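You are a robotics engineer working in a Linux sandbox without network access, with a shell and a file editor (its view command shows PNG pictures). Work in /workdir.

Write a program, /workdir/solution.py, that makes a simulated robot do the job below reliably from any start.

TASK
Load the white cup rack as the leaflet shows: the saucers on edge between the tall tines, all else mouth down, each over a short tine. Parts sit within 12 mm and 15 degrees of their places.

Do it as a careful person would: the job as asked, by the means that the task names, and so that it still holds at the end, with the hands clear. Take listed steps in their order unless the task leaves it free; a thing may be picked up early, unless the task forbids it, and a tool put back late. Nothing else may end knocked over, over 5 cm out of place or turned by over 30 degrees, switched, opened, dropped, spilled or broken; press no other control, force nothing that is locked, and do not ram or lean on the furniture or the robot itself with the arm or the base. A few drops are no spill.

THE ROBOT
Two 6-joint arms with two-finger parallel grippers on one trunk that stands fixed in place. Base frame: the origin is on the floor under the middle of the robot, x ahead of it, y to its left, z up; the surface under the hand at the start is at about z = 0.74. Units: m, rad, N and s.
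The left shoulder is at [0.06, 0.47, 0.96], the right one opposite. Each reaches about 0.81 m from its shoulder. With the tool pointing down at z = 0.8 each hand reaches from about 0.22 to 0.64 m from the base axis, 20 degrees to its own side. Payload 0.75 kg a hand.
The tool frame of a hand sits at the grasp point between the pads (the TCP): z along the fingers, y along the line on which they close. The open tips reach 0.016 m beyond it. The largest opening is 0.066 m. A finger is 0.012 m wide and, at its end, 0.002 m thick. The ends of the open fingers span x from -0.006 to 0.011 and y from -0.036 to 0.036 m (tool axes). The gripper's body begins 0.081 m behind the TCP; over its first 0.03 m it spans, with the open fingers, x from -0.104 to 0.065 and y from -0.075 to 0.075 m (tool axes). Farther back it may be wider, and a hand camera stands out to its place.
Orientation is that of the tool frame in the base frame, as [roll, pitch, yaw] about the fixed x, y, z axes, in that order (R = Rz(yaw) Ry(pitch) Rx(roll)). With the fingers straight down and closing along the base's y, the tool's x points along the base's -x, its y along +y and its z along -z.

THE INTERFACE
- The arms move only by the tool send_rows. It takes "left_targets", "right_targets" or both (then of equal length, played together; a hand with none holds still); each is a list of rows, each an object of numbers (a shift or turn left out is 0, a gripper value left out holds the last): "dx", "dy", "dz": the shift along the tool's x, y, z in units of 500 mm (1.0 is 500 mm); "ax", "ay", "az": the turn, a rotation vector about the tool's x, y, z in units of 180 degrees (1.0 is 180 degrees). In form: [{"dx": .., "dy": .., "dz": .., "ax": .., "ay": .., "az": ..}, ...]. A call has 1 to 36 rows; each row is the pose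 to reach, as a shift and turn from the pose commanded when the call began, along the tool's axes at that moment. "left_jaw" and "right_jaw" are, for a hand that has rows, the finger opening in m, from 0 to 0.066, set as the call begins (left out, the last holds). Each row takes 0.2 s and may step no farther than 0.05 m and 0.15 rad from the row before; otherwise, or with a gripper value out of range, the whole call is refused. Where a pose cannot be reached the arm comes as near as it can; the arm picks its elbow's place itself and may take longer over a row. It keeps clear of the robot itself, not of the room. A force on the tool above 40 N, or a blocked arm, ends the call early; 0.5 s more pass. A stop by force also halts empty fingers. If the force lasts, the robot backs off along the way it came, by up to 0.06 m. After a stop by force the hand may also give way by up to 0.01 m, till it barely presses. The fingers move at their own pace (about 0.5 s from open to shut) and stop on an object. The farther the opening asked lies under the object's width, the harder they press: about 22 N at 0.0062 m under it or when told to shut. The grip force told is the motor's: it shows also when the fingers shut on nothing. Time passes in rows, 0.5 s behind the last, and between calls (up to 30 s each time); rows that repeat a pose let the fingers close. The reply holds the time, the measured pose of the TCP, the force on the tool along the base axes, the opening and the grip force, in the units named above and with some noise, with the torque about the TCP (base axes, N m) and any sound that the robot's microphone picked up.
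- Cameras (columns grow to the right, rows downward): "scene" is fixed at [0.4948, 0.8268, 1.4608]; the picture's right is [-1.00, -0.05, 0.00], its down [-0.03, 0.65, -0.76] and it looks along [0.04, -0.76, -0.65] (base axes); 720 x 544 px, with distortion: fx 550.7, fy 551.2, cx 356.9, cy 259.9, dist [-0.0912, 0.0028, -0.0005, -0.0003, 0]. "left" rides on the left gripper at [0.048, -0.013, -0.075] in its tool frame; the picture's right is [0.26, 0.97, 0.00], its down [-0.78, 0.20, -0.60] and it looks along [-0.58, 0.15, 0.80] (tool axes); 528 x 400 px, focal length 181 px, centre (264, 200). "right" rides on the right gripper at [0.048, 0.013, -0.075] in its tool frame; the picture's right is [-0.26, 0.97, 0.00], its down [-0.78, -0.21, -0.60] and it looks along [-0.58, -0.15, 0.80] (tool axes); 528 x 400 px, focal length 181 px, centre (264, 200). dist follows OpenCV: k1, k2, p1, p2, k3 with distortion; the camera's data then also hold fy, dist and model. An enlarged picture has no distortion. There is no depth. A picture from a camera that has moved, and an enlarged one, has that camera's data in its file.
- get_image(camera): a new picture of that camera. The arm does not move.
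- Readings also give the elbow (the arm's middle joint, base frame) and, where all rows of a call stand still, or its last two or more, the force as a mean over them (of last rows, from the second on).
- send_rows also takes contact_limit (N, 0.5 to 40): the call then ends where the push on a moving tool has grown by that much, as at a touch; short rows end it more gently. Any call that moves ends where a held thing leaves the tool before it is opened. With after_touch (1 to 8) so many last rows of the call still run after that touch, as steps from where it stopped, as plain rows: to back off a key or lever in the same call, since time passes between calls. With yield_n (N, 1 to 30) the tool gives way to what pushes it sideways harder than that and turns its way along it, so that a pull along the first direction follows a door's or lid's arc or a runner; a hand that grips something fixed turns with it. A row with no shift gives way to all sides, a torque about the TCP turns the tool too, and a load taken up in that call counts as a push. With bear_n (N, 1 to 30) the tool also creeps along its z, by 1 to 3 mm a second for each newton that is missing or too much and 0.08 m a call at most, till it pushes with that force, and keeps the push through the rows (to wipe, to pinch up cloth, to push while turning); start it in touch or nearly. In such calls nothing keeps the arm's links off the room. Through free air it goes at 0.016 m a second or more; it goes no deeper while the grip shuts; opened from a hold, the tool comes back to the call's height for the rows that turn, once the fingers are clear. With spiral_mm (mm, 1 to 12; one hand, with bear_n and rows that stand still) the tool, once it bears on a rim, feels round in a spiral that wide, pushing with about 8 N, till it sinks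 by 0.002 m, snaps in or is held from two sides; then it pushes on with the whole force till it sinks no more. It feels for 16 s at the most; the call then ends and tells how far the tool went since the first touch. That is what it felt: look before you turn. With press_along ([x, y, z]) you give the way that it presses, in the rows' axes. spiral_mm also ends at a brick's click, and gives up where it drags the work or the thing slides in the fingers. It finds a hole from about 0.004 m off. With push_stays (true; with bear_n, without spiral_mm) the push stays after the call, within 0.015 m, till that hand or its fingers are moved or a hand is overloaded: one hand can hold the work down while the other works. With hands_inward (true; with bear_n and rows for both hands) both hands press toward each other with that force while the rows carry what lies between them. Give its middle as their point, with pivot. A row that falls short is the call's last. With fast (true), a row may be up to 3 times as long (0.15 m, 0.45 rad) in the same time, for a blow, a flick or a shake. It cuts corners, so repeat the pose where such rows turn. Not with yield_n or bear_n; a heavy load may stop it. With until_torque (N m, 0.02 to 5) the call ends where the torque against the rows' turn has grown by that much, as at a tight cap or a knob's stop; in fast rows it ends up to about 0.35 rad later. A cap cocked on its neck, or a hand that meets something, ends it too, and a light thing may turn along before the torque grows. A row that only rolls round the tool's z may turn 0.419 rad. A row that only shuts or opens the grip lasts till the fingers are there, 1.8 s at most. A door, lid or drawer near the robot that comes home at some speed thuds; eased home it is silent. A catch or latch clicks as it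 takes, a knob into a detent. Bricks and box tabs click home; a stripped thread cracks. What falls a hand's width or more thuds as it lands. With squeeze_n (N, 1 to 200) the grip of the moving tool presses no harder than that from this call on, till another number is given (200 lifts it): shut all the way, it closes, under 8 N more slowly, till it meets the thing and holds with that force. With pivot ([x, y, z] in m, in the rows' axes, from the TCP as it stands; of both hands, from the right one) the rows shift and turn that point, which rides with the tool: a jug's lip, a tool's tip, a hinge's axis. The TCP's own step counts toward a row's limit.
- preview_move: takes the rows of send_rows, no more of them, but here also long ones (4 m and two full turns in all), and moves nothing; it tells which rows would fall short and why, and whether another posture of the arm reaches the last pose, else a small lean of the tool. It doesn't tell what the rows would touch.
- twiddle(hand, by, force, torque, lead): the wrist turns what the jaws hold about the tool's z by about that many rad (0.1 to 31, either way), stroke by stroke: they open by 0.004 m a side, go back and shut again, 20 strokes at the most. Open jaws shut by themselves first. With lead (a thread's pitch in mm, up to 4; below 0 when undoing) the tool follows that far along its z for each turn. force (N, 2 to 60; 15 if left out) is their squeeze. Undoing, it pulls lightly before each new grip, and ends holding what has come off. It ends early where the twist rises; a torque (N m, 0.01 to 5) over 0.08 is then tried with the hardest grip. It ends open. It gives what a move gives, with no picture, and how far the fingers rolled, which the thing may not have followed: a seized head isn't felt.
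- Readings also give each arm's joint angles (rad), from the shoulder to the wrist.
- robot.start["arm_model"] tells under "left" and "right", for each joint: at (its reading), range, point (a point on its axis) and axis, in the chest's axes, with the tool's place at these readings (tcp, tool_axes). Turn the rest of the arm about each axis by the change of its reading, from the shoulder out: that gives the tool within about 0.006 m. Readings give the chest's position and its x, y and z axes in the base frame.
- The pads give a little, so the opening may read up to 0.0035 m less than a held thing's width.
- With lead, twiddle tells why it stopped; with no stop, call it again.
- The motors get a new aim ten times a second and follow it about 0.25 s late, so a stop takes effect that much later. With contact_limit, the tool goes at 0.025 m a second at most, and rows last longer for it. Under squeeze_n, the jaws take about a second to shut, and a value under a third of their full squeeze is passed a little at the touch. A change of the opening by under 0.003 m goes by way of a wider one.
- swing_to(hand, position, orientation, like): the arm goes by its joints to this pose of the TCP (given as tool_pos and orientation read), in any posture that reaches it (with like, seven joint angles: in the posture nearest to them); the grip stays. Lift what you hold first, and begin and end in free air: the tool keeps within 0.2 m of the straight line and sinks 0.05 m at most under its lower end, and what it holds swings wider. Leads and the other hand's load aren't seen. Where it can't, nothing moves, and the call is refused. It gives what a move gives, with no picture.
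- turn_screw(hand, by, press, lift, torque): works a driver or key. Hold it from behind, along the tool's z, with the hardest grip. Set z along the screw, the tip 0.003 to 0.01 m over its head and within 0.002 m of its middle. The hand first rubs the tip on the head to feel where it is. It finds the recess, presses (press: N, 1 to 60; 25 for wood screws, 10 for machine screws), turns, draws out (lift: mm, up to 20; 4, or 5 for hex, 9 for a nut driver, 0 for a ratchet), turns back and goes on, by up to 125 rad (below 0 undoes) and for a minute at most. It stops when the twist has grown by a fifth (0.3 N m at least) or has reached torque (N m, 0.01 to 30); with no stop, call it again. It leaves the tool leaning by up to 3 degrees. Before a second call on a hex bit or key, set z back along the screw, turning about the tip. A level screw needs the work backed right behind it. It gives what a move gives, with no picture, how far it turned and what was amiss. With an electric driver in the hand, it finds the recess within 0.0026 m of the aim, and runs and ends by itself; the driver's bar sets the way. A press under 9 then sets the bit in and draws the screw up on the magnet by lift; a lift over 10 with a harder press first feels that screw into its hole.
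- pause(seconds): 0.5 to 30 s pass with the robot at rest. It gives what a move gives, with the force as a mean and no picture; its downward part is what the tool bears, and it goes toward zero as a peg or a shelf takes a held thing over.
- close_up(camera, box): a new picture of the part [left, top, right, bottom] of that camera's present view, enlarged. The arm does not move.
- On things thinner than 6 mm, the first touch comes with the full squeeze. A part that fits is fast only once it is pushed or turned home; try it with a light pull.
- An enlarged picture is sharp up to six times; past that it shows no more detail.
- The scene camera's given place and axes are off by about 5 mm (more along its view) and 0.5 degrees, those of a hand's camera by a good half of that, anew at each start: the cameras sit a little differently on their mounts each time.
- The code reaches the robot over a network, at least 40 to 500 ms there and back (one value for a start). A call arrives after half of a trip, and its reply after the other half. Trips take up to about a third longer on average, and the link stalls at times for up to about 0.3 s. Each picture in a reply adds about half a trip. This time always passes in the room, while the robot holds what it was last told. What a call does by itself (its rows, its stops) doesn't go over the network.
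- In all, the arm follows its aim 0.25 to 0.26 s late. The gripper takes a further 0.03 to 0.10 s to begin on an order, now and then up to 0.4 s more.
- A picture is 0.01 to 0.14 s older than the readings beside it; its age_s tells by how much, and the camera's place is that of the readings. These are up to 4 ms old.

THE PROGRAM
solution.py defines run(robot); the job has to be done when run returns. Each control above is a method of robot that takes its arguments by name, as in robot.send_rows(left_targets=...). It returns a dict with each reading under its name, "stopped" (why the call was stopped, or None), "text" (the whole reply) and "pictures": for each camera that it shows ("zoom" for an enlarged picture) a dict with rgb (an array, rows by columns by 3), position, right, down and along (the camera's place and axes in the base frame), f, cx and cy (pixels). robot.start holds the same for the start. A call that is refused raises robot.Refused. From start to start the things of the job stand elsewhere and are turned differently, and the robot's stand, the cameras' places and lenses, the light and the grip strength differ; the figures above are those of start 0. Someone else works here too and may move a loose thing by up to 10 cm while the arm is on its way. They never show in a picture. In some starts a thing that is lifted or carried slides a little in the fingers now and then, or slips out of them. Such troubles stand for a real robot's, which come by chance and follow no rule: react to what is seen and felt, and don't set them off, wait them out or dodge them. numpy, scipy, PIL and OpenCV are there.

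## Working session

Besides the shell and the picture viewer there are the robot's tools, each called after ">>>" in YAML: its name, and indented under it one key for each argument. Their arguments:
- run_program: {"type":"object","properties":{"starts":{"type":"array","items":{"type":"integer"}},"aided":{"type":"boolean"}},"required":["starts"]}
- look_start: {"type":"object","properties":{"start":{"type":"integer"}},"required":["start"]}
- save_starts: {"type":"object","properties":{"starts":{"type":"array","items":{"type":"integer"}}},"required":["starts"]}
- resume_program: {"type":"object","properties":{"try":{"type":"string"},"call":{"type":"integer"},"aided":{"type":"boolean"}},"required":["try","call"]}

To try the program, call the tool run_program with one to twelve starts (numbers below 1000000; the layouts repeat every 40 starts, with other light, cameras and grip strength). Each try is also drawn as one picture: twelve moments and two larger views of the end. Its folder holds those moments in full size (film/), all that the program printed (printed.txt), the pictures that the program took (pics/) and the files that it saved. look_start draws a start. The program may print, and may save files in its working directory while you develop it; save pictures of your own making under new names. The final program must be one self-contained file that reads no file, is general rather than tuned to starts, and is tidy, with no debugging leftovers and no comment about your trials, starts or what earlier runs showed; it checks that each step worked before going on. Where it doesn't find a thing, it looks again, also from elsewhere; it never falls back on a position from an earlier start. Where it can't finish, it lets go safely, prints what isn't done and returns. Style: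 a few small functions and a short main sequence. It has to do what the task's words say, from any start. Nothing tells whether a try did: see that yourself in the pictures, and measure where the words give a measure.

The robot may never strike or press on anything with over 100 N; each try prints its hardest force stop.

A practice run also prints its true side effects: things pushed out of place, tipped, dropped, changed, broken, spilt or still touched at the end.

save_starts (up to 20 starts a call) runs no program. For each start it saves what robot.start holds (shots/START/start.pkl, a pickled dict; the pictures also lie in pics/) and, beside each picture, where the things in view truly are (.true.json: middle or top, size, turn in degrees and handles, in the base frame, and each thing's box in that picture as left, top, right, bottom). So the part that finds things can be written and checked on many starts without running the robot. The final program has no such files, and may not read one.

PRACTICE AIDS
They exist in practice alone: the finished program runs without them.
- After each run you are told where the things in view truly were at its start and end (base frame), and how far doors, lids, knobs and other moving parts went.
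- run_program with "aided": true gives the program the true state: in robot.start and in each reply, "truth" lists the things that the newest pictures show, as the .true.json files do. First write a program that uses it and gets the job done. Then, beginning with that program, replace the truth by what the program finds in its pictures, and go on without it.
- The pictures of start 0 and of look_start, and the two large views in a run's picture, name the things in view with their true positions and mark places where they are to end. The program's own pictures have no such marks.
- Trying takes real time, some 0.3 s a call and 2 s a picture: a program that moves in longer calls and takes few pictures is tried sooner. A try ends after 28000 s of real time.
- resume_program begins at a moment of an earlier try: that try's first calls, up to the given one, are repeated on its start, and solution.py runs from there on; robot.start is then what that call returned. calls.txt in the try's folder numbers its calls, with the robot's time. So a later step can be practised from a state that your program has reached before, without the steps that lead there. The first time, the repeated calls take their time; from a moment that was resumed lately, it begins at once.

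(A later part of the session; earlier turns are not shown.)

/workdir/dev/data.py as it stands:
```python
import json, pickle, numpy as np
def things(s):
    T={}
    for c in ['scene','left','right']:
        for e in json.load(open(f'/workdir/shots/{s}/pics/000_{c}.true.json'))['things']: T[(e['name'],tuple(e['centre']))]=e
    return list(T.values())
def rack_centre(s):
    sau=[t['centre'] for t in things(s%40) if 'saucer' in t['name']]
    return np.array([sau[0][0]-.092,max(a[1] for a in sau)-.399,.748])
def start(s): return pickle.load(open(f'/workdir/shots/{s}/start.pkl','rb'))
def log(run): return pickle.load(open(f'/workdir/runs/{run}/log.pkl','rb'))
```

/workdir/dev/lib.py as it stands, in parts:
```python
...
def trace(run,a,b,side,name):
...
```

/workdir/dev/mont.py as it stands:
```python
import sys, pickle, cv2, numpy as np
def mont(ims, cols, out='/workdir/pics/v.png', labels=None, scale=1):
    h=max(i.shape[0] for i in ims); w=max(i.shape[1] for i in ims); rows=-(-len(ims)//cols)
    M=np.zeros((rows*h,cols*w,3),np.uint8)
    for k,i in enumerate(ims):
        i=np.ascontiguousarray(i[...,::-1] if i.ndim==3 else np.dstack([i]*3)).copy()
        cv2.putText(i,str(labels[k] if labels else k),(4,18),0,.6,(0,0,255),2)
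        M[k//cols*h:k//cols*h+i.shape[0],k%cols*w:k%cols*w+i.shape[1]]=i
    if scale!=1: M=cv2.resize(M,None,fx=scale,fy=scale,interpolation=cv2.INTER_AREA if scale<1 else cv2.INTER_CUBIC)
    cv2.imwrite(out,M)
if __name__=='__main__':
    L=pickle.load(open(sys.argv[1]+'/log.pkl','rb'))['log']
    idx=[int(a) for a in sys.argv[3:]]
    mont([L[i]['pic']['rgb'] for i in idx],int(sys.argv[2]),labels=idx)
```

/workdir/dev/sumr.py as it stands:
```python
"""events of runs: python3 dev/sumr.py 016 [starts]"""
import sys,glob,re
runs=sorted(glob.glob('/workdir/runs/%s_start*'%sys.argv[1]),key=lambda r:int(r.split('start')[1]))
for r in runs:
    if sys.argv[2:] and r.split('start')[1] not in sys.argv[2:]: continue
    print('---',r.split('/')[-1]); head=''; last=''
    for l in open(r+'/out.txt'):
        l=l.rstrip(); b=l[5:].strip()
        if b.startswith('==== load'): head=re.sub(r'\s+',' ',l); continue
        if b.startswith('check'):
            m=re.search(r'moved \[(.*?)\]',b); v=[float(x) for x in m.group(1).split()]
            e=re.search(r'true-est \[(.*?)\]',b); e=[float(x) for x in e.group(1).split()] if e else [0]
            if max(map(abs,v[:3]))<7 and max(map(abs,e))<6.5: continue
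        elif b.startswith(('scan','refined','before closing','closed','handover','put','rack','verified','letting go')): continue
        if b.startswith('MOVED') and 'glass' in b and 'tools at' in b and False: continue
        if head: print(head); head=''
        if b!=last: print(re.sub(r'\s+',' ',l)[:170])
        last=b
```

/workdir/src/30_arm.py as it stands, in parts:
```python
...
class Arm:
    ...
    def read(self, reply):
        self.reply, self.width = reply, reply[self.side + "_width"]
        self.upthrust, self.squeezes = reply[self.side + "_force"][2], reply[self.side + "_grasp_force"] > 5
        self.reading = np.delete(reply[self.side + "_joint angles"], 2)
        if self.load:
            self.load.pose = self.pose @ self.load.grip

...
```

```bash
cd /workdir; export OMP_NUM_THREADS=1 OPENBLAS_NUM_THREADS=1; python3 dev/sumr.py 031 410 170 177 180 182 184 188 | grep -v "approach missed\|made way\|==== \|rack view . True\|rack view 2 False\| end t" | cut -c1-200| tail -70; tail -22 runs/031_start184/out.txt | cut -c1-160
```

```text
--- 031_start170
 83 explored [4, 4, 4, 4] t 204
--- 031_start177
 87 explored [4, 4, 4, 4] t 226
 104 check left w 4.0 moved [-1.8 -3.6 10.9 6. -1.5 -0. ] r50 z5.6 slant 12 lean -18 fit 0.63 true-est [ 0.4 -1. -0.3](tool) tilt true 95 est 95 yaw -48
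 257 MOVED espresso cup [-58. 239. 27.] tilt 0 tools at [78, 677]
 258 the espresso cup has been moved
 433 check left w 51.8 moved [-1.4 2.1 24.3 -8.6 2.5 3.4] phi 9 h 22 off 2.6 fit 0.40 true-est [ 1.1 -1.4 -2.4](tool) tilt true 42 est 36 yaw -70
--- 031_start180
 86 explored [4, 4, 4, 4] t 220
 444 MOVED egg cup [-139. -320. 22.] tilt 0 tools at [348, 246]
--- 031_start182
 88 explored [4, 4, 4, 4] t 227
--- 031_start184
 94 explored [4, 4, 4, 4] t 261
--- 031_start188
 88 explored [4, 4, 4, 4] t 224
 554 check right w 42.6 moved [-1.5 -0.2 7.8 1.1 -0.7 0.9] phi 14 h 19 off 2.5 fit 0.57 true-est [-0.5 1.5 0.9](tool) tilt true 70 est 70 yaw -103
 612 check right w 41.9 moved [ 2.3 -0.9 7.2 -1.8 -14.1 -1.4] phi 31 h 19 off 3.7 fit 0.47 true-est [0.1 1. 0.1](tool) tilt true 52 est 53 yaw 111
--- 031_start410
 99 explored [4, 4, 4, 4] t 270
 308 the right arm did not finish a move: stopped in row 2 (right hand): the force on the tool passed its limit at 40 N (the readings are from after the stop); the comman
 314 the right arm did not finish a move: stopped in row 4 (right hand): the force on the tool passed its limit at 40 N (the readings are from after the stop); the comman
 501 MOVED shot glass [ 224. -370. 22.] tilt 0 tools at [939, 193]
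 504 the shot glass has been moved
 540 MOVED shot glass [ 224. -369. 26.] tilt 6 tools at [939, 27]
 949   letting go true-est [-0.1 -0.1 -0.5] tilt true 174 est 180 yaw -87
 953   verified g cup [ 0.2  2.2  1.  -0.2  0.2  8.6] fit 0.42 true-est [-0.2 -1.2 -1. ] tilt true 180 est 180 yaw -87
 959 ==== inspect t 2409
 961    rack view 2 False [0. 0. 0. 0. 0. 0.]
 963    rack view 3 True [0. 0. 0. 0. 0. 0.]
 969   verified aucer [-0.9  1.6  0.8 -0.9  3.4  0.1] fit 0.45 true-est [ 0.6 -0.1  0.2] tilt true 89 est 89 yaw -179
 969   verified aucer [-0.7  0.7  0.6  0.1  4.1 -2.3] fit 0.37 true-est [ 0.4 -0.2 -0.6] tilt true 90 est 90 yaw -3
 969   verified aucer [ -0.6   0.8  -0.9  -0.8 -16.    0.7] fit 0.43 true-est [0.3 0.7 0.9] tilt true 89 est 89 yaw -2
 969   verified aucer [-1.6  1.   1.4 -0.4  2.4  1.2] fit 0.44 true-est [ 1.3  0.5 -0.4] tilt true 90 est 90 yaw 0
 973   verified o cup [-0.1  0.7 -0.2 -0.5 -0.4 -1.1] fit 0.50 true-est [0.1 0.8 0.2] tilt true 180 est 179 yaw -162
 973   verified o cup [-1.2 -0.1 -1.   0.1 -0.4 -4.7] fit 0.53 true-est [ 0.2 -0.4  1. ] tilt true 180 est 180 yaw 12
 973   verified o cup [-1.5  0.2 -2.3 -0.  -0.1 -0.9] fit 0.50 true-est [0.5 1.3 2.3] tilt true 180 est 180 yaw 94
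 973   verified o cup [-3.1  0.5 -1.4 -0.  -0.5 -0.4] fit 0.54 true-est [1.1 0.  1.4] tilt true 180 est 179 yaw -173
 979   verified glass [ 1.5 -0.6 -1.7  0.1  0.3 -4.9] fit 0.54 true-est [0.5 0.6 1.7] tilt true 180 est 180 yaw -150
 979   verified glass [ 1.7  0.2 -1.3 -0.5  0.9 -1.2] fit 0.57 true-est [0.3 0.8 1.3] tilt true 180 est 179 yaw 32
 979   verified glass [ 1.7 -2.  -1.4 -1.1  0.2  4.7] fit 0.55 true-est [0.3 1.  1.4] tilt true 180 est 179 yaw -154
 979   verified glass [ 2.1 -0.6 -1.5  0.1  0.1  5.8] fit 0.61 true-est [0.9 0.5 1.5] tilt true 180 est 180 yaw -172
 983   verified g cup [ 0.1  2.1 -1.3  0.2 -0.1  4.5] fit 0.66 true-est [-1.1 -0.1  1.3] tilt true 180 est 180 yaw -137
 983   verified g cup [ 0.4 -2.2 -0.5 -0.4  0.1  1.1] fit 0.70 true-est [-0.4  0.2  0.5] tilt true 180 est 180 yaw 164
 983   verified g cup [ 0.3  0.2 -0.4  0.7  0.1 -1.9] fit 0.68 true-est [-0.3  0.8  0.4] tilt true 180 est 179 yaw -49
 983   verified g cup [  0.9   0.4  -0.9  -0.5   0.3 -21.1] fit 0.68 true-est [-0.9  0.6  0.9] tilt true 180 est 179 yaw -87
 987 end t 2481 cpu 195 rss 297 wall 1925
```

```bash
cd /workdir; cat src/20_view.py; ls dev; ls -d runs/*/pics | awk -F/ '{print $2}' | cut -c1-3 | uniq -c; df -h . | tail -1
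```

```text
# ---------------------------------------------------------------- pictures

class View:
    """A hand camera's picture and its pose: `told` as read, `pose` as believed."""

    def __init__(self, picture):
        self.rgb = picture["rgb"]
        self.focal, self.centre = picture["f"], np.array([picture["cx"], picture["cy"]])
        self.told = self.pose = frame(picture["position"], picture["along"], picture["down"])
        self.hidden, self.layers = np.zeros(self.rgb.shape[:2], bool), {}

    @property
    def eye(self):
        return self.pose[:3, 3]

    def without(self, parts):
        """This view, the pixels that some convex parts may cover marked as hidden."""
        mask, view = self.hidden.astype(np.uint8), copy(self)
        for part in parts:
            part = part[(part - self.eye) @ self.pose[:3, 2] > 0.012]
            if len(part) > 2:
                hull = cv2.convexHull(self.project(part).round().astype(np.int32))
                cv2.fillConvexPoly(mask, hull, 1)
                cv2.polylines(mask, [hull], True, 1, int(self.focal / 30))
        view.hidden, view.layers = mask > 0, {}
        return view

    def project(self, points, camera=None):
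        """Pixels of points; those behind the camera fall far outside the picture."""
        local = apply(inverse(self.pose if camera is None else camera), points)
        return self.centre + self.focal * local[..., :2] / np.maximum(local[..., 2:], 1e-4)

    def on_plane(self, pixels, height):
        """Where the rays of these pixels meet a level plane."""
        rays = np.column_stack([(pixels - self.centre) / self.focal, np.ones(len(pixels))]) @ self.pose[:3, :3].T
        return self.eye + rays * (height - self.eye[2]) / np.minimum(rays[:, 2:], -1e-3)

    def shows(self, points):
        """Which of these points lie in the picture and clear of the hands."""
        return sample(np.float32(self.hidden), self.project(points)[None])[0] == 0

    def holds(self, pixels, margin=2):
        return ((pixels > margin) & (pixels < np.array(self.rgb.shape[1::-1]) - 1 - margin)).all(-1)

    def scale(self, points):
        """Pixels per metre at these points."""
        return self.focal / np.maximum((points - self.eye) @ self.pose[:3, 2], 0.02)

    def chroma(self, blur):
        """Logarithms of the red, green and blue layers."""
        return np.moveaxis(np.log(cv2.GaussianBlur(self.rgb.astype(np.float32), (0, 0), blur) + 8), 2, 0)


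def sample(layers, pixels):
    """Values of a picture's layers at a table of pixels; NaN outside the picture."""
    parts = np.array_split(np.clip(pixels, -9, 9999).astype(np.float32), len(pixels) // 30000 + 1)
    values = np.vstack([cv2.remap(layers, part, None, cv2.INTER_LINEAR, borderValue=[np.nan] * 3) for part in parts])
    return values.reshape(pixels.shape[:2] + layers.shape[2:])

P.pkl
base.py
data.py
e1.py
e10.py
e11.py
e12.py
e13.py
e14.py
e15.py
e2.py
e3.py
e4.py
e5.py
e6.py
e7.py
e8.py
e9.py
far.pkl
final.sh
full.py
kin.py
lib.py
mk.sh
mont.py
plot.py
poses.pkl
poses2.pkl
poses3.pkl
rackfit.py
rec.py
show.py
slides.py
src_v1
stats.py
sub.py
sumr.py
t1.py
t10.py
t11.py
t12.py
t13.py
t14.py
t15.py
t16.py
t17.py
t18.py
t19.py
t2.py
t20.py
t21.py
t22.py
t23.py
t24.py
t25.py
t26.py
t27.py
t28.py
t3.py
t30.py
t31.py
t32.py
t33.py
t34.py
t35.py
t36.py
t37.py
t38.py
t4.py
t40.py
t41.py
t42.py
t43.py
t44.py
t45.py
t46.py
t47.py
t48.py
t49.py
t5.py
t50.py
t51.py
t52.py
t53.py
t54.py
t55.py
t56.py
t57.py
t58.py
t59.py
t6.py
t60.py
t61.py
t62.py
t7.py
t70.py
t71.py
t72.py
t73.py
t74.py
t75.py
t76.py
t77.py
t8.py
t80.py
t81.py
t82.py
t83.py
t84.py
t85.py
t86.py
t9.py
      1 002
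      1 004
      8 028
     10 029
     10 030
      8 031
/dev/vda        252G  7.0G   75G   9% /
```

```bash
cd /workdir; export OMP_NUM_THREADS=1 OPENBLAS_NUM_THREADS=1; awk '$1>=290 && $1<=330' runs/031_start410/out.txt | cut -c1-200; awk '$1>=528 && $1<=548' runs/031_start410/out.txt | cut -c1-200; grep "====" runs/031_start170/out.txt | cut -c1-80
cat > /tmp/a.py <<'E'
exec(open('/workdir/dev/lib.py').read())
trace('031_start410',304,316,'right','saucer')
trace('031_start410',536,543,'right','glass')
E
python3 /tmp/a.py
```

```text
 293   check right w 52.4 moved [-0.2  0.7 -0.5  0.3 -6.8 -2.1] phi 157 h 3 off 1.0 fit 0.42 true-est [ 0.5  0.3 -0.8](tool) tilt true 175 est 173 yaw -166
 293  handover
 299   check right w 52.4 moved [-0.  -0.4  0.8 -0.4  3.6  0.5] phi 153 h 2 off 2.1 fit 0.52 true-est [1.6 0.1 0.1](tool) tilt true 79 est 78 yaw -139
 299  put
 305   check right w 52.4 moved [-0.8 -0.1 -0.7  0.3  0.1 -1.2] phi 153 h 4 off 0.7 fit 0.48 true-est [ 0.8 -0.3  0.1](tool) tilt true 179 est 179 yaw -167
 308 the right arm did not finish a move: stopped in row 2 (right hand): the force on the tool passed its limit at 40 N (the readings are from after the stop); the commanded pose is now the measured o
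 313  put
 314 the right arm did not finish a move: stopped in row 4 (right hand): the force on the tool passed its limit at 40 N (the readings are from after the stop); the commanded pose is now the measured o
 317  put
 321   check right w 52.4 moved [-0.  -0.1  0.4  0.2 -0.3  1.5] phi 153 h 3 off 1.0 fit 0.51 true-est [ 0.3 -0.6 -0.4](tool) tilt true 179 est 179 yaw -168
 329   letting go true-est [ 0.3 -1.2  0.1] tilt true 180 est 180 yaw -167
 531 scan glass [  97. -248.   32.] 0.52 t0; glass [ 130. -478.   23.] 0.42 t1; glass [ 162. -342.   30.] 0.53 t1; glass [ 222. -372.   23.] 0.51 t0;
 535   refined [-0.9  0.3  0.   0.   0.   6.8] fit 0.71 true-est [ 3.1  2.1 -0.9] tilt true 0 est 0 yaw 176
 539   before closing right true-est [ 1.3 -2.5  2.6](tool) tilt true 0 est 0 yaw 176
 540    MOVED shot glass [ 224. -369.   26.] tilt 6 tools at [939, 27]
 540   closed right w 43.0 phi 36 h 25 off 1.8 tool tilt 37 true-est [ 3.3 -1.3 -0.6](tool) tilt true 6 est 10 yaw 180
 541  handover
 545   check right w 43.0 moved [-0.1  1.5 -0.8 -0.5  0.6 -2.1] phi 35 h 22 off 2.9 fit 0.53 true-est [0.4 0.2 0.2](tool) tilt true 34 est 37 yaw -155
 548   before closing left true-est [0.6 0.6 0.4](tool) tilt true 34 est 37 yaw -155
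  83 ==== load saucer [74.3 12.5 69. ] t 204
 131 ==== load saucer [74.3 57.5 69. ] t 306
 169 ==== load saucer [ 74.3 102.5  69. ] t 379
 205 ==== load saucer [ 74.3 147.5  69. ] t 437
 237 ==== load espresso cup [-33.   53.5  35. ] t 486
 278 ==== load espresso cup [-33.  141.5  35. ] t 569
 349 ==== load espresso cup [-99.   53.5  35. ] t 743
 394 ==== load espresso cup [-99.  141.5  35. ] t 828
 451 ==== load shot glass [ 99. -65.  38.] t 963
 511 ==== load shot glass [  99. -142.   38.] t 1115
 567 ==== load shot glass [ 33. -65.  38.] t 1249
 688 ==== load shot glass [  33. -142.   38.] t 1557
 744 ==== load egg cup [-33. -65.  30.] t 1694
1064 ==== load egg cup [ -33. -142.   30.] t 2564
1118 ==== load egg cup [-99. -65.  30.] t 2692
1176 ==== load egg cup [ -99. -142.   30.] t 2819
1234 ==== inspect t 2950
304 clos 0.0 tcp [-220.9 -163.7  327.5] w66.1  thing [74. 14. 69.] in tool [-315.6  154.7  248.7] tilt 89 yaw 179 
305 clos 0.0 tcp [-220.9 -163.7  327.5] w66.1  thing [74. 14. 69.] in tool [-315.6  154.7  248.7] tilt 89 yaw 179 
306 get_ 0.0 tcp [-220.9 -163.7  327.5] w66.1  thing [74. 14. 69.] in tool [-315.6  154.7  248.7] tilt 89 yaw 179 
307 get_ 0.0 tcp [-220.9 -163.7  327.5] w66.1  thing [74. 14. 69.] in tool [-315.6  154.7  248.7] tilt 89 yaw 179 
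308 send 734.9 tcp [-35.6  50.5 105. ] w52.4 [13.0, 16.6, 2.2] thing [74. 58. 69.] in tool [-61.7 -69.5  68.7] tilt 89 yaw -2 
309 send 736.6 tcp [-35.8  50.2 104.2] w52.4 [10.1, 13.4, 1.1] thing [74. 58. 69.] in tool [-62.5 -69.4  68.1] tilt 89 yaw -2 {'right_jaw': 0.0}
310 send 741.4 tcp [-36.   50.  103.3] w52.4 [6.6, 8.6, 0.3] thing [74. 58. 69.] in tool [-63.2 -69.4  67.2] tilt 89 yaw -2 {'left_jaw': 0.066}
311 swin 742.5 tcp [-36.   50.  103.3] w52.4 [6.9, 7.8, 0.6] thing [74. 58. 69.] in tool [-63.2 -69.4  67.2] tilt 89 yaw -2 
312 swin 743.6 tcp [-35.9  50.1 103.9] w52.4 [5.4, 7.0, 0.4] thing [74. 58. 69.] in tool [-62.8 -69.4  67.8] tilt 89 yaw -2 
313 swin 744.7 tcp [-38.1  47.4  91.3] w52.4 [-21.9, -28.7, -0.3] thing [74. 58. 69.] in tool [-73.  -68.4  56.4] tilt 89 yaw -2 
314 send 747.8 tcp [-36.5  48.7 108.2] w52.4 [4.5, 5.7, 4.9] thing [74. 58. 69.] in tool [-62.5 -68.8  72. ] tilt 89 yaw -2 
315 send 749.4 tcp [-37.4  49.7 107.7] w52.4 [1.6, 3.0, 4.9] thing [74. 58. 69.] in tool [-62.5 -70.4  71.4] tilt 89 yaw -2 {'right_jaw': 0.0}
316 swin 750.5 tcp [-37.5  49.6 107.3] w52.4 [1.2, -0.3, 4.0] thing [74. 58. 69.] in tool [-62.9 -70.4  71.1] tilt 89 yaw -2 
536 send 1306.8 tcp [ 213.2 -369.6   44.8] w54.0 [-29.5, -5.8, 4.5] thing [ 224. -370.   22.] in tool [-4.8  2.1 24.7] tilt 0 yaw 176 
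537 send 1308.2 tcp [ 212.5 -373.2   43.8] w54.0 [-17.7, -2.7, 1.2] thing [ 224. -370.   22.] in tool [-4.6 -1.8 24.4] tilt 0 yaw 176 
538 send 1309.5 tcp [ 212.9 -373.4   46.6] w54.0 [-24.1, -4.3, 1.7] thing [ 224. -370.   22.] in tool [-6.4 -1.4 26.4] tilt 0 yaw 176 
539 send 1310.7 tcp [ 215.2 -373.    51.8] w54.0 [-27.3, -5.0, 3.0] thing [ 224. -370.   22.] in tool [-11.1   0.4  29.1] tilt 0 yaw 176 
540 send 1313.0 tcp [ 215.8 -373.4   53.1] w43.0 [-27.9, -6.7, 3.0] thing [ 224. -369.   26.] in tool [-10.4  -1.3  26.7] tilt 6 yaw 180 {'right_jaw': 0.0}
541 send 1315.3 tcp [ 213.8 -373.1  137.7] w43.0 [-2.7, -0.4, -8.3] thing [ 222. -370.  110.] in tool [-10.2  -0.   27.2] tilt 6 yaw 180 
542 send 1321.4 tcp [-21.1  58.3 182.7] w43.0 [-9.4, -10.2, -1.1] thing [-23.  74. 160.] in tool [-11.7   1.4  25.1] tilt 34 yaw -156 
543 send 1326.5 tcp [-21.5  58.  179.7] w43.0 [-8.8, -8.9, 0.1] thing [-24.  74. 158.] in tool [-11.9   0.4  24.3] tilt 34 yaw -155 {'left_jaw': 0.066}
```

```bash
cd /workdir; cat src/30_arm.py
```

```text
# ---------------------------------------------------------------- arms

UPPER_ARM, FOREARM, HAND, ELBOW_BEND = 0.30594, 0.3, 0.1997, 0.1974
STRETCH = 0.605  # the wrist goes no farther from the shoulder
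PLAY = np.array([0.002, 0.0, 0.0075, 0.003, 0.004, 0.003])  # by which friction holds each joint back
FOREARM_POINTS = box([-0.03, -0.04, -FOREARM], [0.03, 0.04, 0.02], 0.03)
NIMBLE = np.array([1, 0, 1, 1, 1, 1])
BLOCKED = 0.007  # a hand that stays farther from its goal, and gets no nearer, has met something
BORNE = 14  # an upward force that friction does not explain: the hand or its load rests on something
JOINT_STEP = np.array([0.06, 0.06, 0.08, 0.12, 0.12, 0.13])


class Arm:
    """One arm. Its poses are true ones: the joint readings corrected by the calibrated offsets."""

    def __init__(self, robot, side, both):
        self.robot, self.side, self.sign, self.both = robot, side, 1 if side == "left" else -1, both
        model = robot.start["arm_model"][side]
        self.shoulder = np.add(robot.start["chest position"], model["point"][1])
        self.range = np.delete(model["range"], 2, 0)
        self.limits = self.range + [0.12, -0.12]
        self.limits[1, 1] = self.range[1, 1] + 0.02  # the arm's weight takes the shoulder all the way down
        self.limits[2, 0], self.limits[4] = 0.42, (0.25, 1.9)  # neither a straight elbow nor a straight wrist
        self.offset, self.load = np.zeros(6), None
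        self.read(robot.start)
        self.start_anew()
        self.wide = View(robot.start["pictures"][side])
        self.told_mount = self.mount = inverse(self.forward(self.reading)) @ self.wide.told

    def wrist(self, q):
        waist = shifted(spun(Z, -self.sign * q[..., 0]), self.shoulder)
        elbow = waist @ spun(Y, q[..., 1] + ELBOW_BEND) @ moved(UPPER_ARM * Z)
        return elbow @ spun(Y, q[..., 2] - ELBOW_BEND) @ moved(FOREARM * Z) @ spun(Z, -self.sign * q[..., 3])

    def forward(self, q):
        """Tool pose at these joint angles."""
        return backed(self.wrist(q) @ spun(Y, q[..., 4]) @ spun(Z, -self.sign * q[..., 5]), -HAND)

    def points(self, q, opening, load=None):
        """Points on the gripper, the thing in it and the forearm at these joint angles."""
        hand = np.vstack(gripper(opening) + ([apply(load.grip, load.kind.surface)] if load else []))
        return np.concatenate([apply(self.forward(q), hand), apply(self.wrist(q), FOREARM_POINTS)], -2)

    def solve(self, tool):
        """Joint angles for a tool pose, the elbow up and the wrist bent the usual way."""
        wrist = backed(tool, HAND)[..., :3, 3] - self.shoulder
        far, slope = np.minimum(length(wrist), STRETCH), angle(wrist, Z)
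        heading = np.arctan2(wrist[..., 1], wrist[..., 0])
        upper = slope - np.arccos(np.clip((UPPER_ARM ** 2 + far ** 2 - FOREARM ** 2) / (2 * UPPER_ARM * far), -1, 1))
        lower = slope + np.arccos(np.clip((FOREARM ** 2 + far ** 2 - UPPER_ARM ** 2) / (2 * FOREARM * far), -1, 1))
        m = spun(Y, -lower) @ spun(Z, -heading) @ tool
        return np.stack([-self.sign * heading, upper - ELBOW_BEND, lower - upper + ELBOW_BEND,
                         -self.sign * np.arctan2(m[..., 1, 2], m[..., 0, 2]), np.arccos(m[..., 2, 2].clip(-1, 1)),
                         -self.sign * np.arctan2(m[..., 2, 1], -m[..., 2, 0])], -1)

    def ease(self, *tools):
        """By how much the joints keep off their limits on a short way through these poses; below 0 if they do not."""
        q = np.array([self.solve(tool) for tool in tools])
        room = np.minimum(q - self.limits[:, 0], self.limits[:, 1] - q).min((0, -1))
        return np.where(np.ptp(q, axis=0).max(-1) < 1.5, room, -1)

    def read(self, reply):
        self.reply, self.width = reply, reply[self.side + "_width"]
        self.upthrust, self.squeezes = reply[self.side + "_force"][2], reply[self.side + "_grasp_force"] > 5
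        self.reading = np.delete(reply[self.side + "_joint angles"], 2)
        if self.load:
            self.load.pose = self.pose @ self.load.grip

    def start_anew(self):
        """Take the present posture for the commanded one."""
        self.wish, self.aim, self.way, self.trim = self.joints, self.reading.copy(), np.zeros(6), np.zeros(6)

    def confirm_aim(self):
        """Name the commanded pose outright, so that the robot and this program agree on it again."""
        tool = self.forward(self.aim)
        with suppress(self.robot.Refused):
            self.robot.swing_to(hand=self.side, position=tool[:3, 3].tolist(), like=np.insert(self.aim, 2, 0).tolist(),
                                orientation=Rotation.from_matrix(tool[:3, :3]).as_euler("xyz").tolist())

    @property
    def joints(self):
        return self.reading + self.offset

    @property
    def pose(self):
        return self.forward(self.joints)

    def lead(self, q):
        """The command that brings the joints to q: it leads them on their present way, most when lifting."""
        reach = length((self.forward(q)[:3, 3] - self.shoulder)[:2])
        aim = q - self.offset + self.trim + PLAY * self.way
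        aim[1:3] += [-0.009 - 0.06 * reach if self.way[1] < 0 else -0.006, -0.005]
        aim[2] = max(aim[2], 0.3)
        return aim.clip(*(self.range + [0.003, -0.003]).T)

    def follow(self, path, jaw=None, shoulder=None):
        """Send the arm along these true joint angles; `shoulder` is a command for that joint to keep."""
        poses, last = [self.forward(self.aim)], self.joints
        for q in path:
            moving = np.abs(q - last) > 0.004
            self.way, last = np.where(moving, np.sign(q - last), self.way), np.where(moving, q, last)
            self.wish, self.aim = q, self.lead(q)
            self.aim[1] = self.aim[1] if shoulder is None else shoulder
            poses += list(between(poses[-1], self.forward(self.aim), 0.048, 0.145))
        self.send(poses + poses[-1:], jaw)

    def send(self, poses, jaw=None):
        """Command these poses; the first is the one commanded last."""
        for first in range(0, len(poses) - 1, 36):
            steps = inverse(poses[first]) @ poses[first + 1:first + 37]
            rows = [dict(zip(("dx", "dy", "dz", "ax", "ay", "az"), row))
                    for row in np.column_stack([steps[:, :3, 3] / 0.5, turn_of(steps[:, :3, :3]) / np.pi]).tolist()]
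            order = {self.side + "_targets": rows} | ({} if jaw is None else {self.side + "_jaw": float(jaw)})
            try:
                reply = self.robot.send_rows(**order)
            except self.robot.Refused as refusal:
                reply = self.reply | {"stopped": str(refusal)}
            for arm in self.both:
                arm.read(reply)
            if reply["stopped"] or "out of reach" in reply["text"]:
                for arm in self.both if reply["stopped"] else [self]:
                    arm.start_anew()
                raise Trouble(f"the {self.side} arm did not finish a move: {reply['stopped'] or 'out of reach'}")

    def line(self, *goals):
        """Move the tool straight from pose to pose."""
        legs = [between(start, goal, 0.015, 0.06) for start, goal in zip((self.pose, *goals), goals)]
        self.follow(self.solve(np.vstack(legs)))

    def swing(self, *postures, jaw=None):
        """Move joint by joint through these postures."""
        self.trim = np.zeros(6)
        self.follow(joint_path(self.joints, *postures), jaw)

    def miss(self, goal):
        return goal[:3, 3] - self.pose[:3, 3]

    def settle(self, goal, within, sag=0):
        """Correct what is left of a move, with all joints but the sticky shoulder; False if the hand is held back.

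        The hand may stay below its goal by up to `sag`."""
        goal = shifted(goal, -self.miss(goal)[2].clip(0, sag) * Z)

        def misses(change):
            tool = self.forward(self.joints + NIMBLE * change)
            return np.r_[tool[:3, 3] - goal[:3, 3], 0.05 * turn_of(tool[:3, :3] @ goal[:3, :3].T), 0.02 * change]

        for patience in (1, 1, 1, 2, 2):
            before, shoulder = self.miss(goal), self.aim[1]
            if self.upthrust > BORNE:
                return self.upthrust < 1.5 * BORNE and length(before) < BLOCKED
            if length(before / within) < patience:
                break
            self.trim += 0.7 * NIMBLE * (self.wish - self.joints).clip(-0.03, 0.03)
            self.follow([self.joints + NIMBLE * least_squares(misses, np.zeros(6), max_nfev=5).x], shoulder=shoulder)
            left = self.miss(goal) @ unit(before)
            if left > BLOCKED and left > 0.8 * length(before):
                return False
        return length(self.miss(goal)) < 2 * BLOCKED

    def jaw(self, opening, rest=4):
        self.send([self.forward(self.aim)] * (rest + 1), opening)

    def camera(self, view, offset=None, mount=None):
        """True pose of the hand's camera when a picture was taken."""
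        q = self.solve(view.told @ inverse(self.told_mount))
        return self.forward(q + (self.offset if offset is None else offset)) @ (self.mount if mount is None else mount)

    def look(self, at=None):
        """A picture of the hand's camera; enlarged to the part that shows some points, if these are given."""
        if at is None:
            view = View(self.robot.get_image(camera=self.side)["pictures"][self.side])
        else:
            pixels, full = self.wide.project(at, self.pose @ self.mount), np.array(self.wide.rgb.shape[1::-1])
            size = full * np.clip((np.ptp(pixels, axis=0) / full).max(), 0.25, 0.7)
            corner = np.clip((pixels.min(0) + pixels.max(0) - size) / 2, 0, full - size)
            reply = self.robot.close_up(camera=self.side, box=np.r_[corner, corner + size].tolist())
            view = View(reply["pictures"]["zoom"])
        view.pose = self.camera(view)
        return view.without([apply(view.pose @ inverse(self.mount), part) for part in gripper(self.width)[:3]])


def both_arms(robot):
    arms = []
    arms += [Arm(robot, side, arms) for side in ("left", "right")]
    return arms


def joint_path(*postures):
    """Small, even steps of the joints from the first posture (left out) through the others."""
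    return np.vstack([np.linspace(a, b, int(np.abs((b - a) / JOINT_STEP).max()) + 2)[1:]
                      for a, b in zip(postures, postures[1:])])
```

```bash
cd /workdir; awk '$1>=744 && $1<=1064' runs/031_start170/out.txt | cut -c1-190 | grep -v "approach missed\|made way" | head -90;
```

```text
 744   verified glass [ 0.7 -0.4 -1.  -0.7  0.2 -1.4] fit 0.60 true-est [0.3 0.4 1. ] tilt true 180 est 179 yaw 88
 744 ==== load egg cup [-33. -65.  30.] t 1694
 750 scan g cup [ -27. -262.   23.] 0.41 t2; g cup [-110. -261.   25.] 0.33 t2; g cup [-125. -371.   23.] 0.65 t1; g cup [ -43. -372.   23.] 0.61 t1;
 753   refined [ 0.6 -0.3  0.  -0.   0.   1. ] fit 0.62 true-est [ 0.6 -0.4 -0.6] tilt true 0 est 1 yaw -90
 755   before closing right true-est [-0.5 -0.5  0.6](tool) tilt true 0 est 1 yaw -90
 756   closed right w 40.3 phi 0 h 0 off 1.3 tool tilt 1 true-est [-0.2 -2.8  0.5](tool) tilt true 0 est 1 yaw -91
 757  handover
 763   check right w 40.2 moved [ 1.1  0.9 -0.6  1.2  0.5  3.3] phi 2 h -2 off 0.3 fit 0.43 true-est [-0.2 -0.6 -0.1](tool) tilt true 69 est 69 yaw -158
 767   before closing left true-est [ 0.2 -0.6 -0.8](tool) tilt true 69 est 69 yaw -158
 768   closed left w 40.2 phi 150 h -9 off 1.7 tool tilt 86 true-est [ 0.1 -0.2  0.3](tool) tilt true 69 est 69 yaw -159
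 772  put
 776   check left w 39.7 moved [-2.2  2.   1.   0.5 -3.5 -4.2] phi 153 h -8 off 2.4 fit 0.60 true-est [-1.6 -1.1 -0.7](tool) tilt true 179 est 176 yaw -36
 776  handover
 782   check left w 39.7 moved [-0.3 -3.1 -0.5 -3.7  5.7  2.7] phi 148 h -8 off 1.9 fit 0.49 true-est [ 0.   0.3 -1.7](tool) tilt true 128 est 129 yaw -15
 782  put
 788   check left w 39.7 moved [ 0.5  1.8  0.3  4.3 -3.9 -0.9] phi 151 h -9 off 2.6 fit 0.57 true-est [-1.2 -0.2 -0.1](tool) tilt true 177 est 175 yaw -38
 788  handover
 794   check left w 39.7 moved [-1.8 -4.3 -1.8 -4.6  2.8  3. ] phi 148 h -8 off 2.0 fit 0.48 true-est [ 0.3  0.5 -1.5](tool) tilt true 128 est 130 yaw -15
 794  put
 800   check left w 39.6 moved [ 0.5  1.3 -0.1  3.6 -6.4 -7.1] phi 155 h -8 off 2.4 fit 0.60 true-est [-1.  -0.6 -0.4](tool) tilt true 176 est 171 yaw -36
 800  handover
 806   check left w 39.6 moved [-2.  -3.3 -0.9 -6.   5.6  3.7] phi 149 h -9 off 2.5 fit 0.49 true-est [-0.5  1.5 -1.5](tool) tilt true 128 est 131 yaw -15
 806  put
 812   check left w 39.6 moved [ 2.8  3.5  1.1  6.2 -3.8 -1.5] phi 153 h -9 off 2.2 fit 0.58 true-est [-1.4 -1.4 -0.6](tool) tilt true 176 est 173 yaw -40
 817  handover
 821   check left w 39.7 moved [-1.4 -2.7 -0.3 -5.   2.1  2.4] phi 151 h -8 off 3.0 fit 0.51 true-est [ 0.1  0.7 -0.4](tool) tilt true 94 est 97 yaw -21
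 821  put
 827   check left w 39.7 moved [ 0.6  3.3  0.4  4.9 -2.8 -2.8] phi 154 h -9 off 2.6 fit 0.59 true-est [-1.2 -1.  -0.4](tool) tilt true 176 est 174 yaw -38
 827  handover
 833   check left w 39.3 moved [-1.  -3.6  0.2 -4.1  4.5  3.8] phi 149 h -10 off 1.9 fit 0.47 true-est [-0.9  0.5 -1.7](tool) tilt true 128 est 131 yaw -14
 833  put
 839   check left w 39.3 moved [ 0.2  2.1 -1.3  3.9 -6.1 -2.4] phi 155 h -9 off 2.5 fit 0.57 true-est [-1.1 -0.4 -0.9](tool) tilt true 177 est 173 yaw -37
 839  handover
 845   check left w 39.3 moved [-2.6 -3.2 -1.2 -3.2  7.4  2.6] phi 147 h -9 off 2.3 fit 0.49 true-est [-0.3  1.1 -1.2](tool) tilt true 128 est 129 yaw -14
 845  put
 851   check left w 39.3 moved [ 0.6  2.1 -0.5  3.6 -6.  -3.8] phi 153 h -9 off 1.5 fit 0.58 true-est [-1.1 -0.2 -0.6](tool) tilt true 176 est 172 yaw -36
 851  handover
 857   check left w 39.3 moved [-2.2 -3.7 -1.6 -3.5  5.4  4.8] phi 148 h -10 off 2.1 fit 0.50 true-est [-0.2  0.4 -1.3](tool) tilt true 128 est 130 yaw -14
 857  put
 863   check left w 39.6 moved [-0.3  0.6 -0.7  2.5 -4.2 -3. ] phi 152 h -9 off 1.4 fit 0.58 true-est [-1.1 -0.2 -1.3](tool) tilt true 176 est 175 yaw -35
 863  handover
 869   check left w 39.6 moved [-1.1 -0.9 -0.2 -1.9  2.6  2.1] phi 149 h -9 off 2.4 fit 0.54 true-est [ 0.8  0.3 -1. ](tool) tilt true 94 est 96 yaw -22
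 874  put
 878   check left w 39.3 moved [ 0.9  3.2  1.2  3.6 -3.3  3. ] phi 152 h -9 off 0.8 fit 0.56 true-est [-0.9 -0.  -1.6](tool) tilt true 178 est 177 yaw -35
 878  handover
 884   check left w 39.3 moved [-1.9 -1.  -0.7 -0.3  3.7  0.9] phi 149 h -9 off 1.1 fit 0.49 true-est [-0.3  0.8 -0.2](tool) tilt true 84 est 83 yaw -36
 884  put
 890   check left w 39.3 moved [-1.5  1.8 -0.4  1.8 -4.6 -2.5] phi 153 h -10 off 1.6 fit 0.62 true-est [-1.3 -0.3 -0.8](tool) tilt true 178 est 175 yaw -30
 890  handover
 896   check left w 39.2 moved [-2.1 -1.  -0.5 -3.1  5.2  3.3] phi 148 h -8 off 2.1 fit 0.49 true-est [ 0.4  0.  -0.3](tool) tilt true 94 est 95 yaw -22
 896  put
 902   check left w 39.2 moved [ 0.8  2.5  0.4  2.9 -6.6 -5.4] phi 154 h -10 off 2.6 fit 0.60 true-est [-1.6 -0.4 -0.6](tool) tilt true 177 est 172 yaw -30
 902  handover
 908   check left w 39.2 moved [-1.7 -3.2 -1.5 -4.4  5.7 -0. ] phi 148 h -10 off 1.4 fit 0.49 true-est [-0.2  0.5 -1.1](tool) tilt true 128 est 129 yaw -14
 908  put
 914   check left w 39.2 moved [ 3.2  2.4  2.4  2.1 -4.5 -0.8] phi 153 h -10 off 1.6 fit 0.57 true-est [-1.1 -0.4 -1.3](tool) tilt true 178 est 175 yaw -35
 914  handover
 920   check left w 39.2 moved [-1.  -3.1 -1.  -2.9  5.2  3. ] phi 148 h -10 off 1.9 fit 0.51 true-est [ 0.   0.5 -1.7](tool) tilt true 128 est 130 yaw -14
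 920  put
 926   check left w 39.0 moved [-0.8  2.7 -1.1  3.8 -5.  -3.8] phi 153 h -9 off 2.0 fit 0.57 true-est [-0.7 -0.8 -1.3](tool) tilt true 176 est 173 yaw -33
 931  handover
 935   check left w 39.0 moved [ 0.1 -3.6 -2.  -3.4  3.   2.5] phi 149 h -9 off 2.1 fit 0.56 true-est [-0.2  0.4 -0.8](tool) tilt true 116 est 118 yaw 7
 935  put
 941   check left w 39.0 moved [-0.4  3.5  0.5  6.4 -3.1 -0.5] phi 152 h -11 off 3.7 fit 0.59 true-est [-0.7 -1.3 -0.4](tool) tilt true 177 est 174 yaw -34
 941  handover
 947   check left w 39.0 moved [-0.4 -5.9 -2.1 -5.2  0.1  2.5] phi 152 h -9 off 2.4 fit 0.53 true-est [-0.8 -0.8 -0.1](tool) tilt true 94 est 98 yaw -22
 950   before closing right true-est [ 0.5 -0.4  0.8](tool) tilt true 94 est 97 yaw -22
 951   closed right w 41.0 phi 0 h 2 off 1.4 tool tilt 98 true-est [-0.6 -0.5 -0. ](tool) tilt true 94 est 97 yaw -22
 955  handover
 959   check right w 40.9 moved [-0.4 -0.4 -1.7  4.4  1.6 -1.2] phi 5 h -0 off 1.7 fit 0.40 true-est [0.1 0.2 1.5](tool) tilt true 86 est 86 yaw -4
 963   before closing left true-est [-0.7 -0.3 -1.2](tool) tilt true 86 est 86 yaw -4
 964   closed left w 39.7 phi 150 h -7 off 0.6 tool tilt 80 true-est [-0.6 -1.5 -0.8](tool) tilt true 86 est 86 yaw -4
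 968  put
 972   check left w 39.5 moved [ 0.4  0.9  0.4  2.5 -5.4  1. ] phi 155 h -6 off 1.9 fit 0.57 true-est [-0.3  0.  -1.2](tool) tilt true 178 est 175 yaw -30
 972  handover
 978   check left w 39.5 moved [-0.5 -3.5 -1.5 -5.   2.8  2.2] phi 152 h -7 off 2.3 fit 0.52 true-est [-0.6  1.2 -1.5](tool) tilt true 117 est 121 yaw 13
 982   before closing right true-est [-0.5  0.   1.8](tool) tilt true 117 est 121 yaw 13
 983   closed right w 43.6 phi 45 h 10 off 0.8 tool tilt 87 true-est [-0.6  0.7  2.4](tool) tilt true 117 est 120 yaw 12
 987  handover
 991   check right w 43.6 moved [ 0.6 -0.2  1.4  2.1  6.9  0.6] phi 38 h 12 off 2.0 fit 0.52 true-est [ 0.4  0.8 -0.1](tool) tilt true 123 est 120 yaw 13
 995   before closing left true-est [1.1 1.6 1.5](tool) tilt true 123 est 120 yaw 13
 996   closed left w 41.1 phi 150 h 1 off 1.8 tool tilt 46 true-est [ 0.6 -0.8  0.8](tool) tilt true 123 est 120 yaw 13
1000  put
1004   check left w 41.1 moved [ 1.1  0.3  2.  -0.8 -6.5  1.2] phi 156 h -1 off 2.4 fit 0.55 true-est [-1.5  0.2 -1.1](tool) tilt true 178 est 174 yaw -28
1004  handover
1010   check left w 41.1 moved [-0.8 -2.8 -0.7 -1.1  3.   4.3] phi 153 h -0 off 2.5 fit 0.50 true-est [-0.3  1.3 -0.4](tool) tilt true 96 est 99 yaw -17
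1013   before closing right true-est [ 1.  -0.5  0.4](tool) tilt true 96 est 99 yaw -17
1014   closed right w 43.5 phi 15 h 10 off 1.3 tool tilt 86 true-est [0.1 0.6 0.5](tool) tilt true 97 est 99 yaw -16
1022  handover
1026   check right w 43.2 moved [ 2.2 -0.2  0.3  0.6 -4.5  1.1] phi 10 h 11 off 0.3 fit 0.47 true-est [-1.3 -0.4  0.4](tool) tilt true 95 est 95 yaw 18
```

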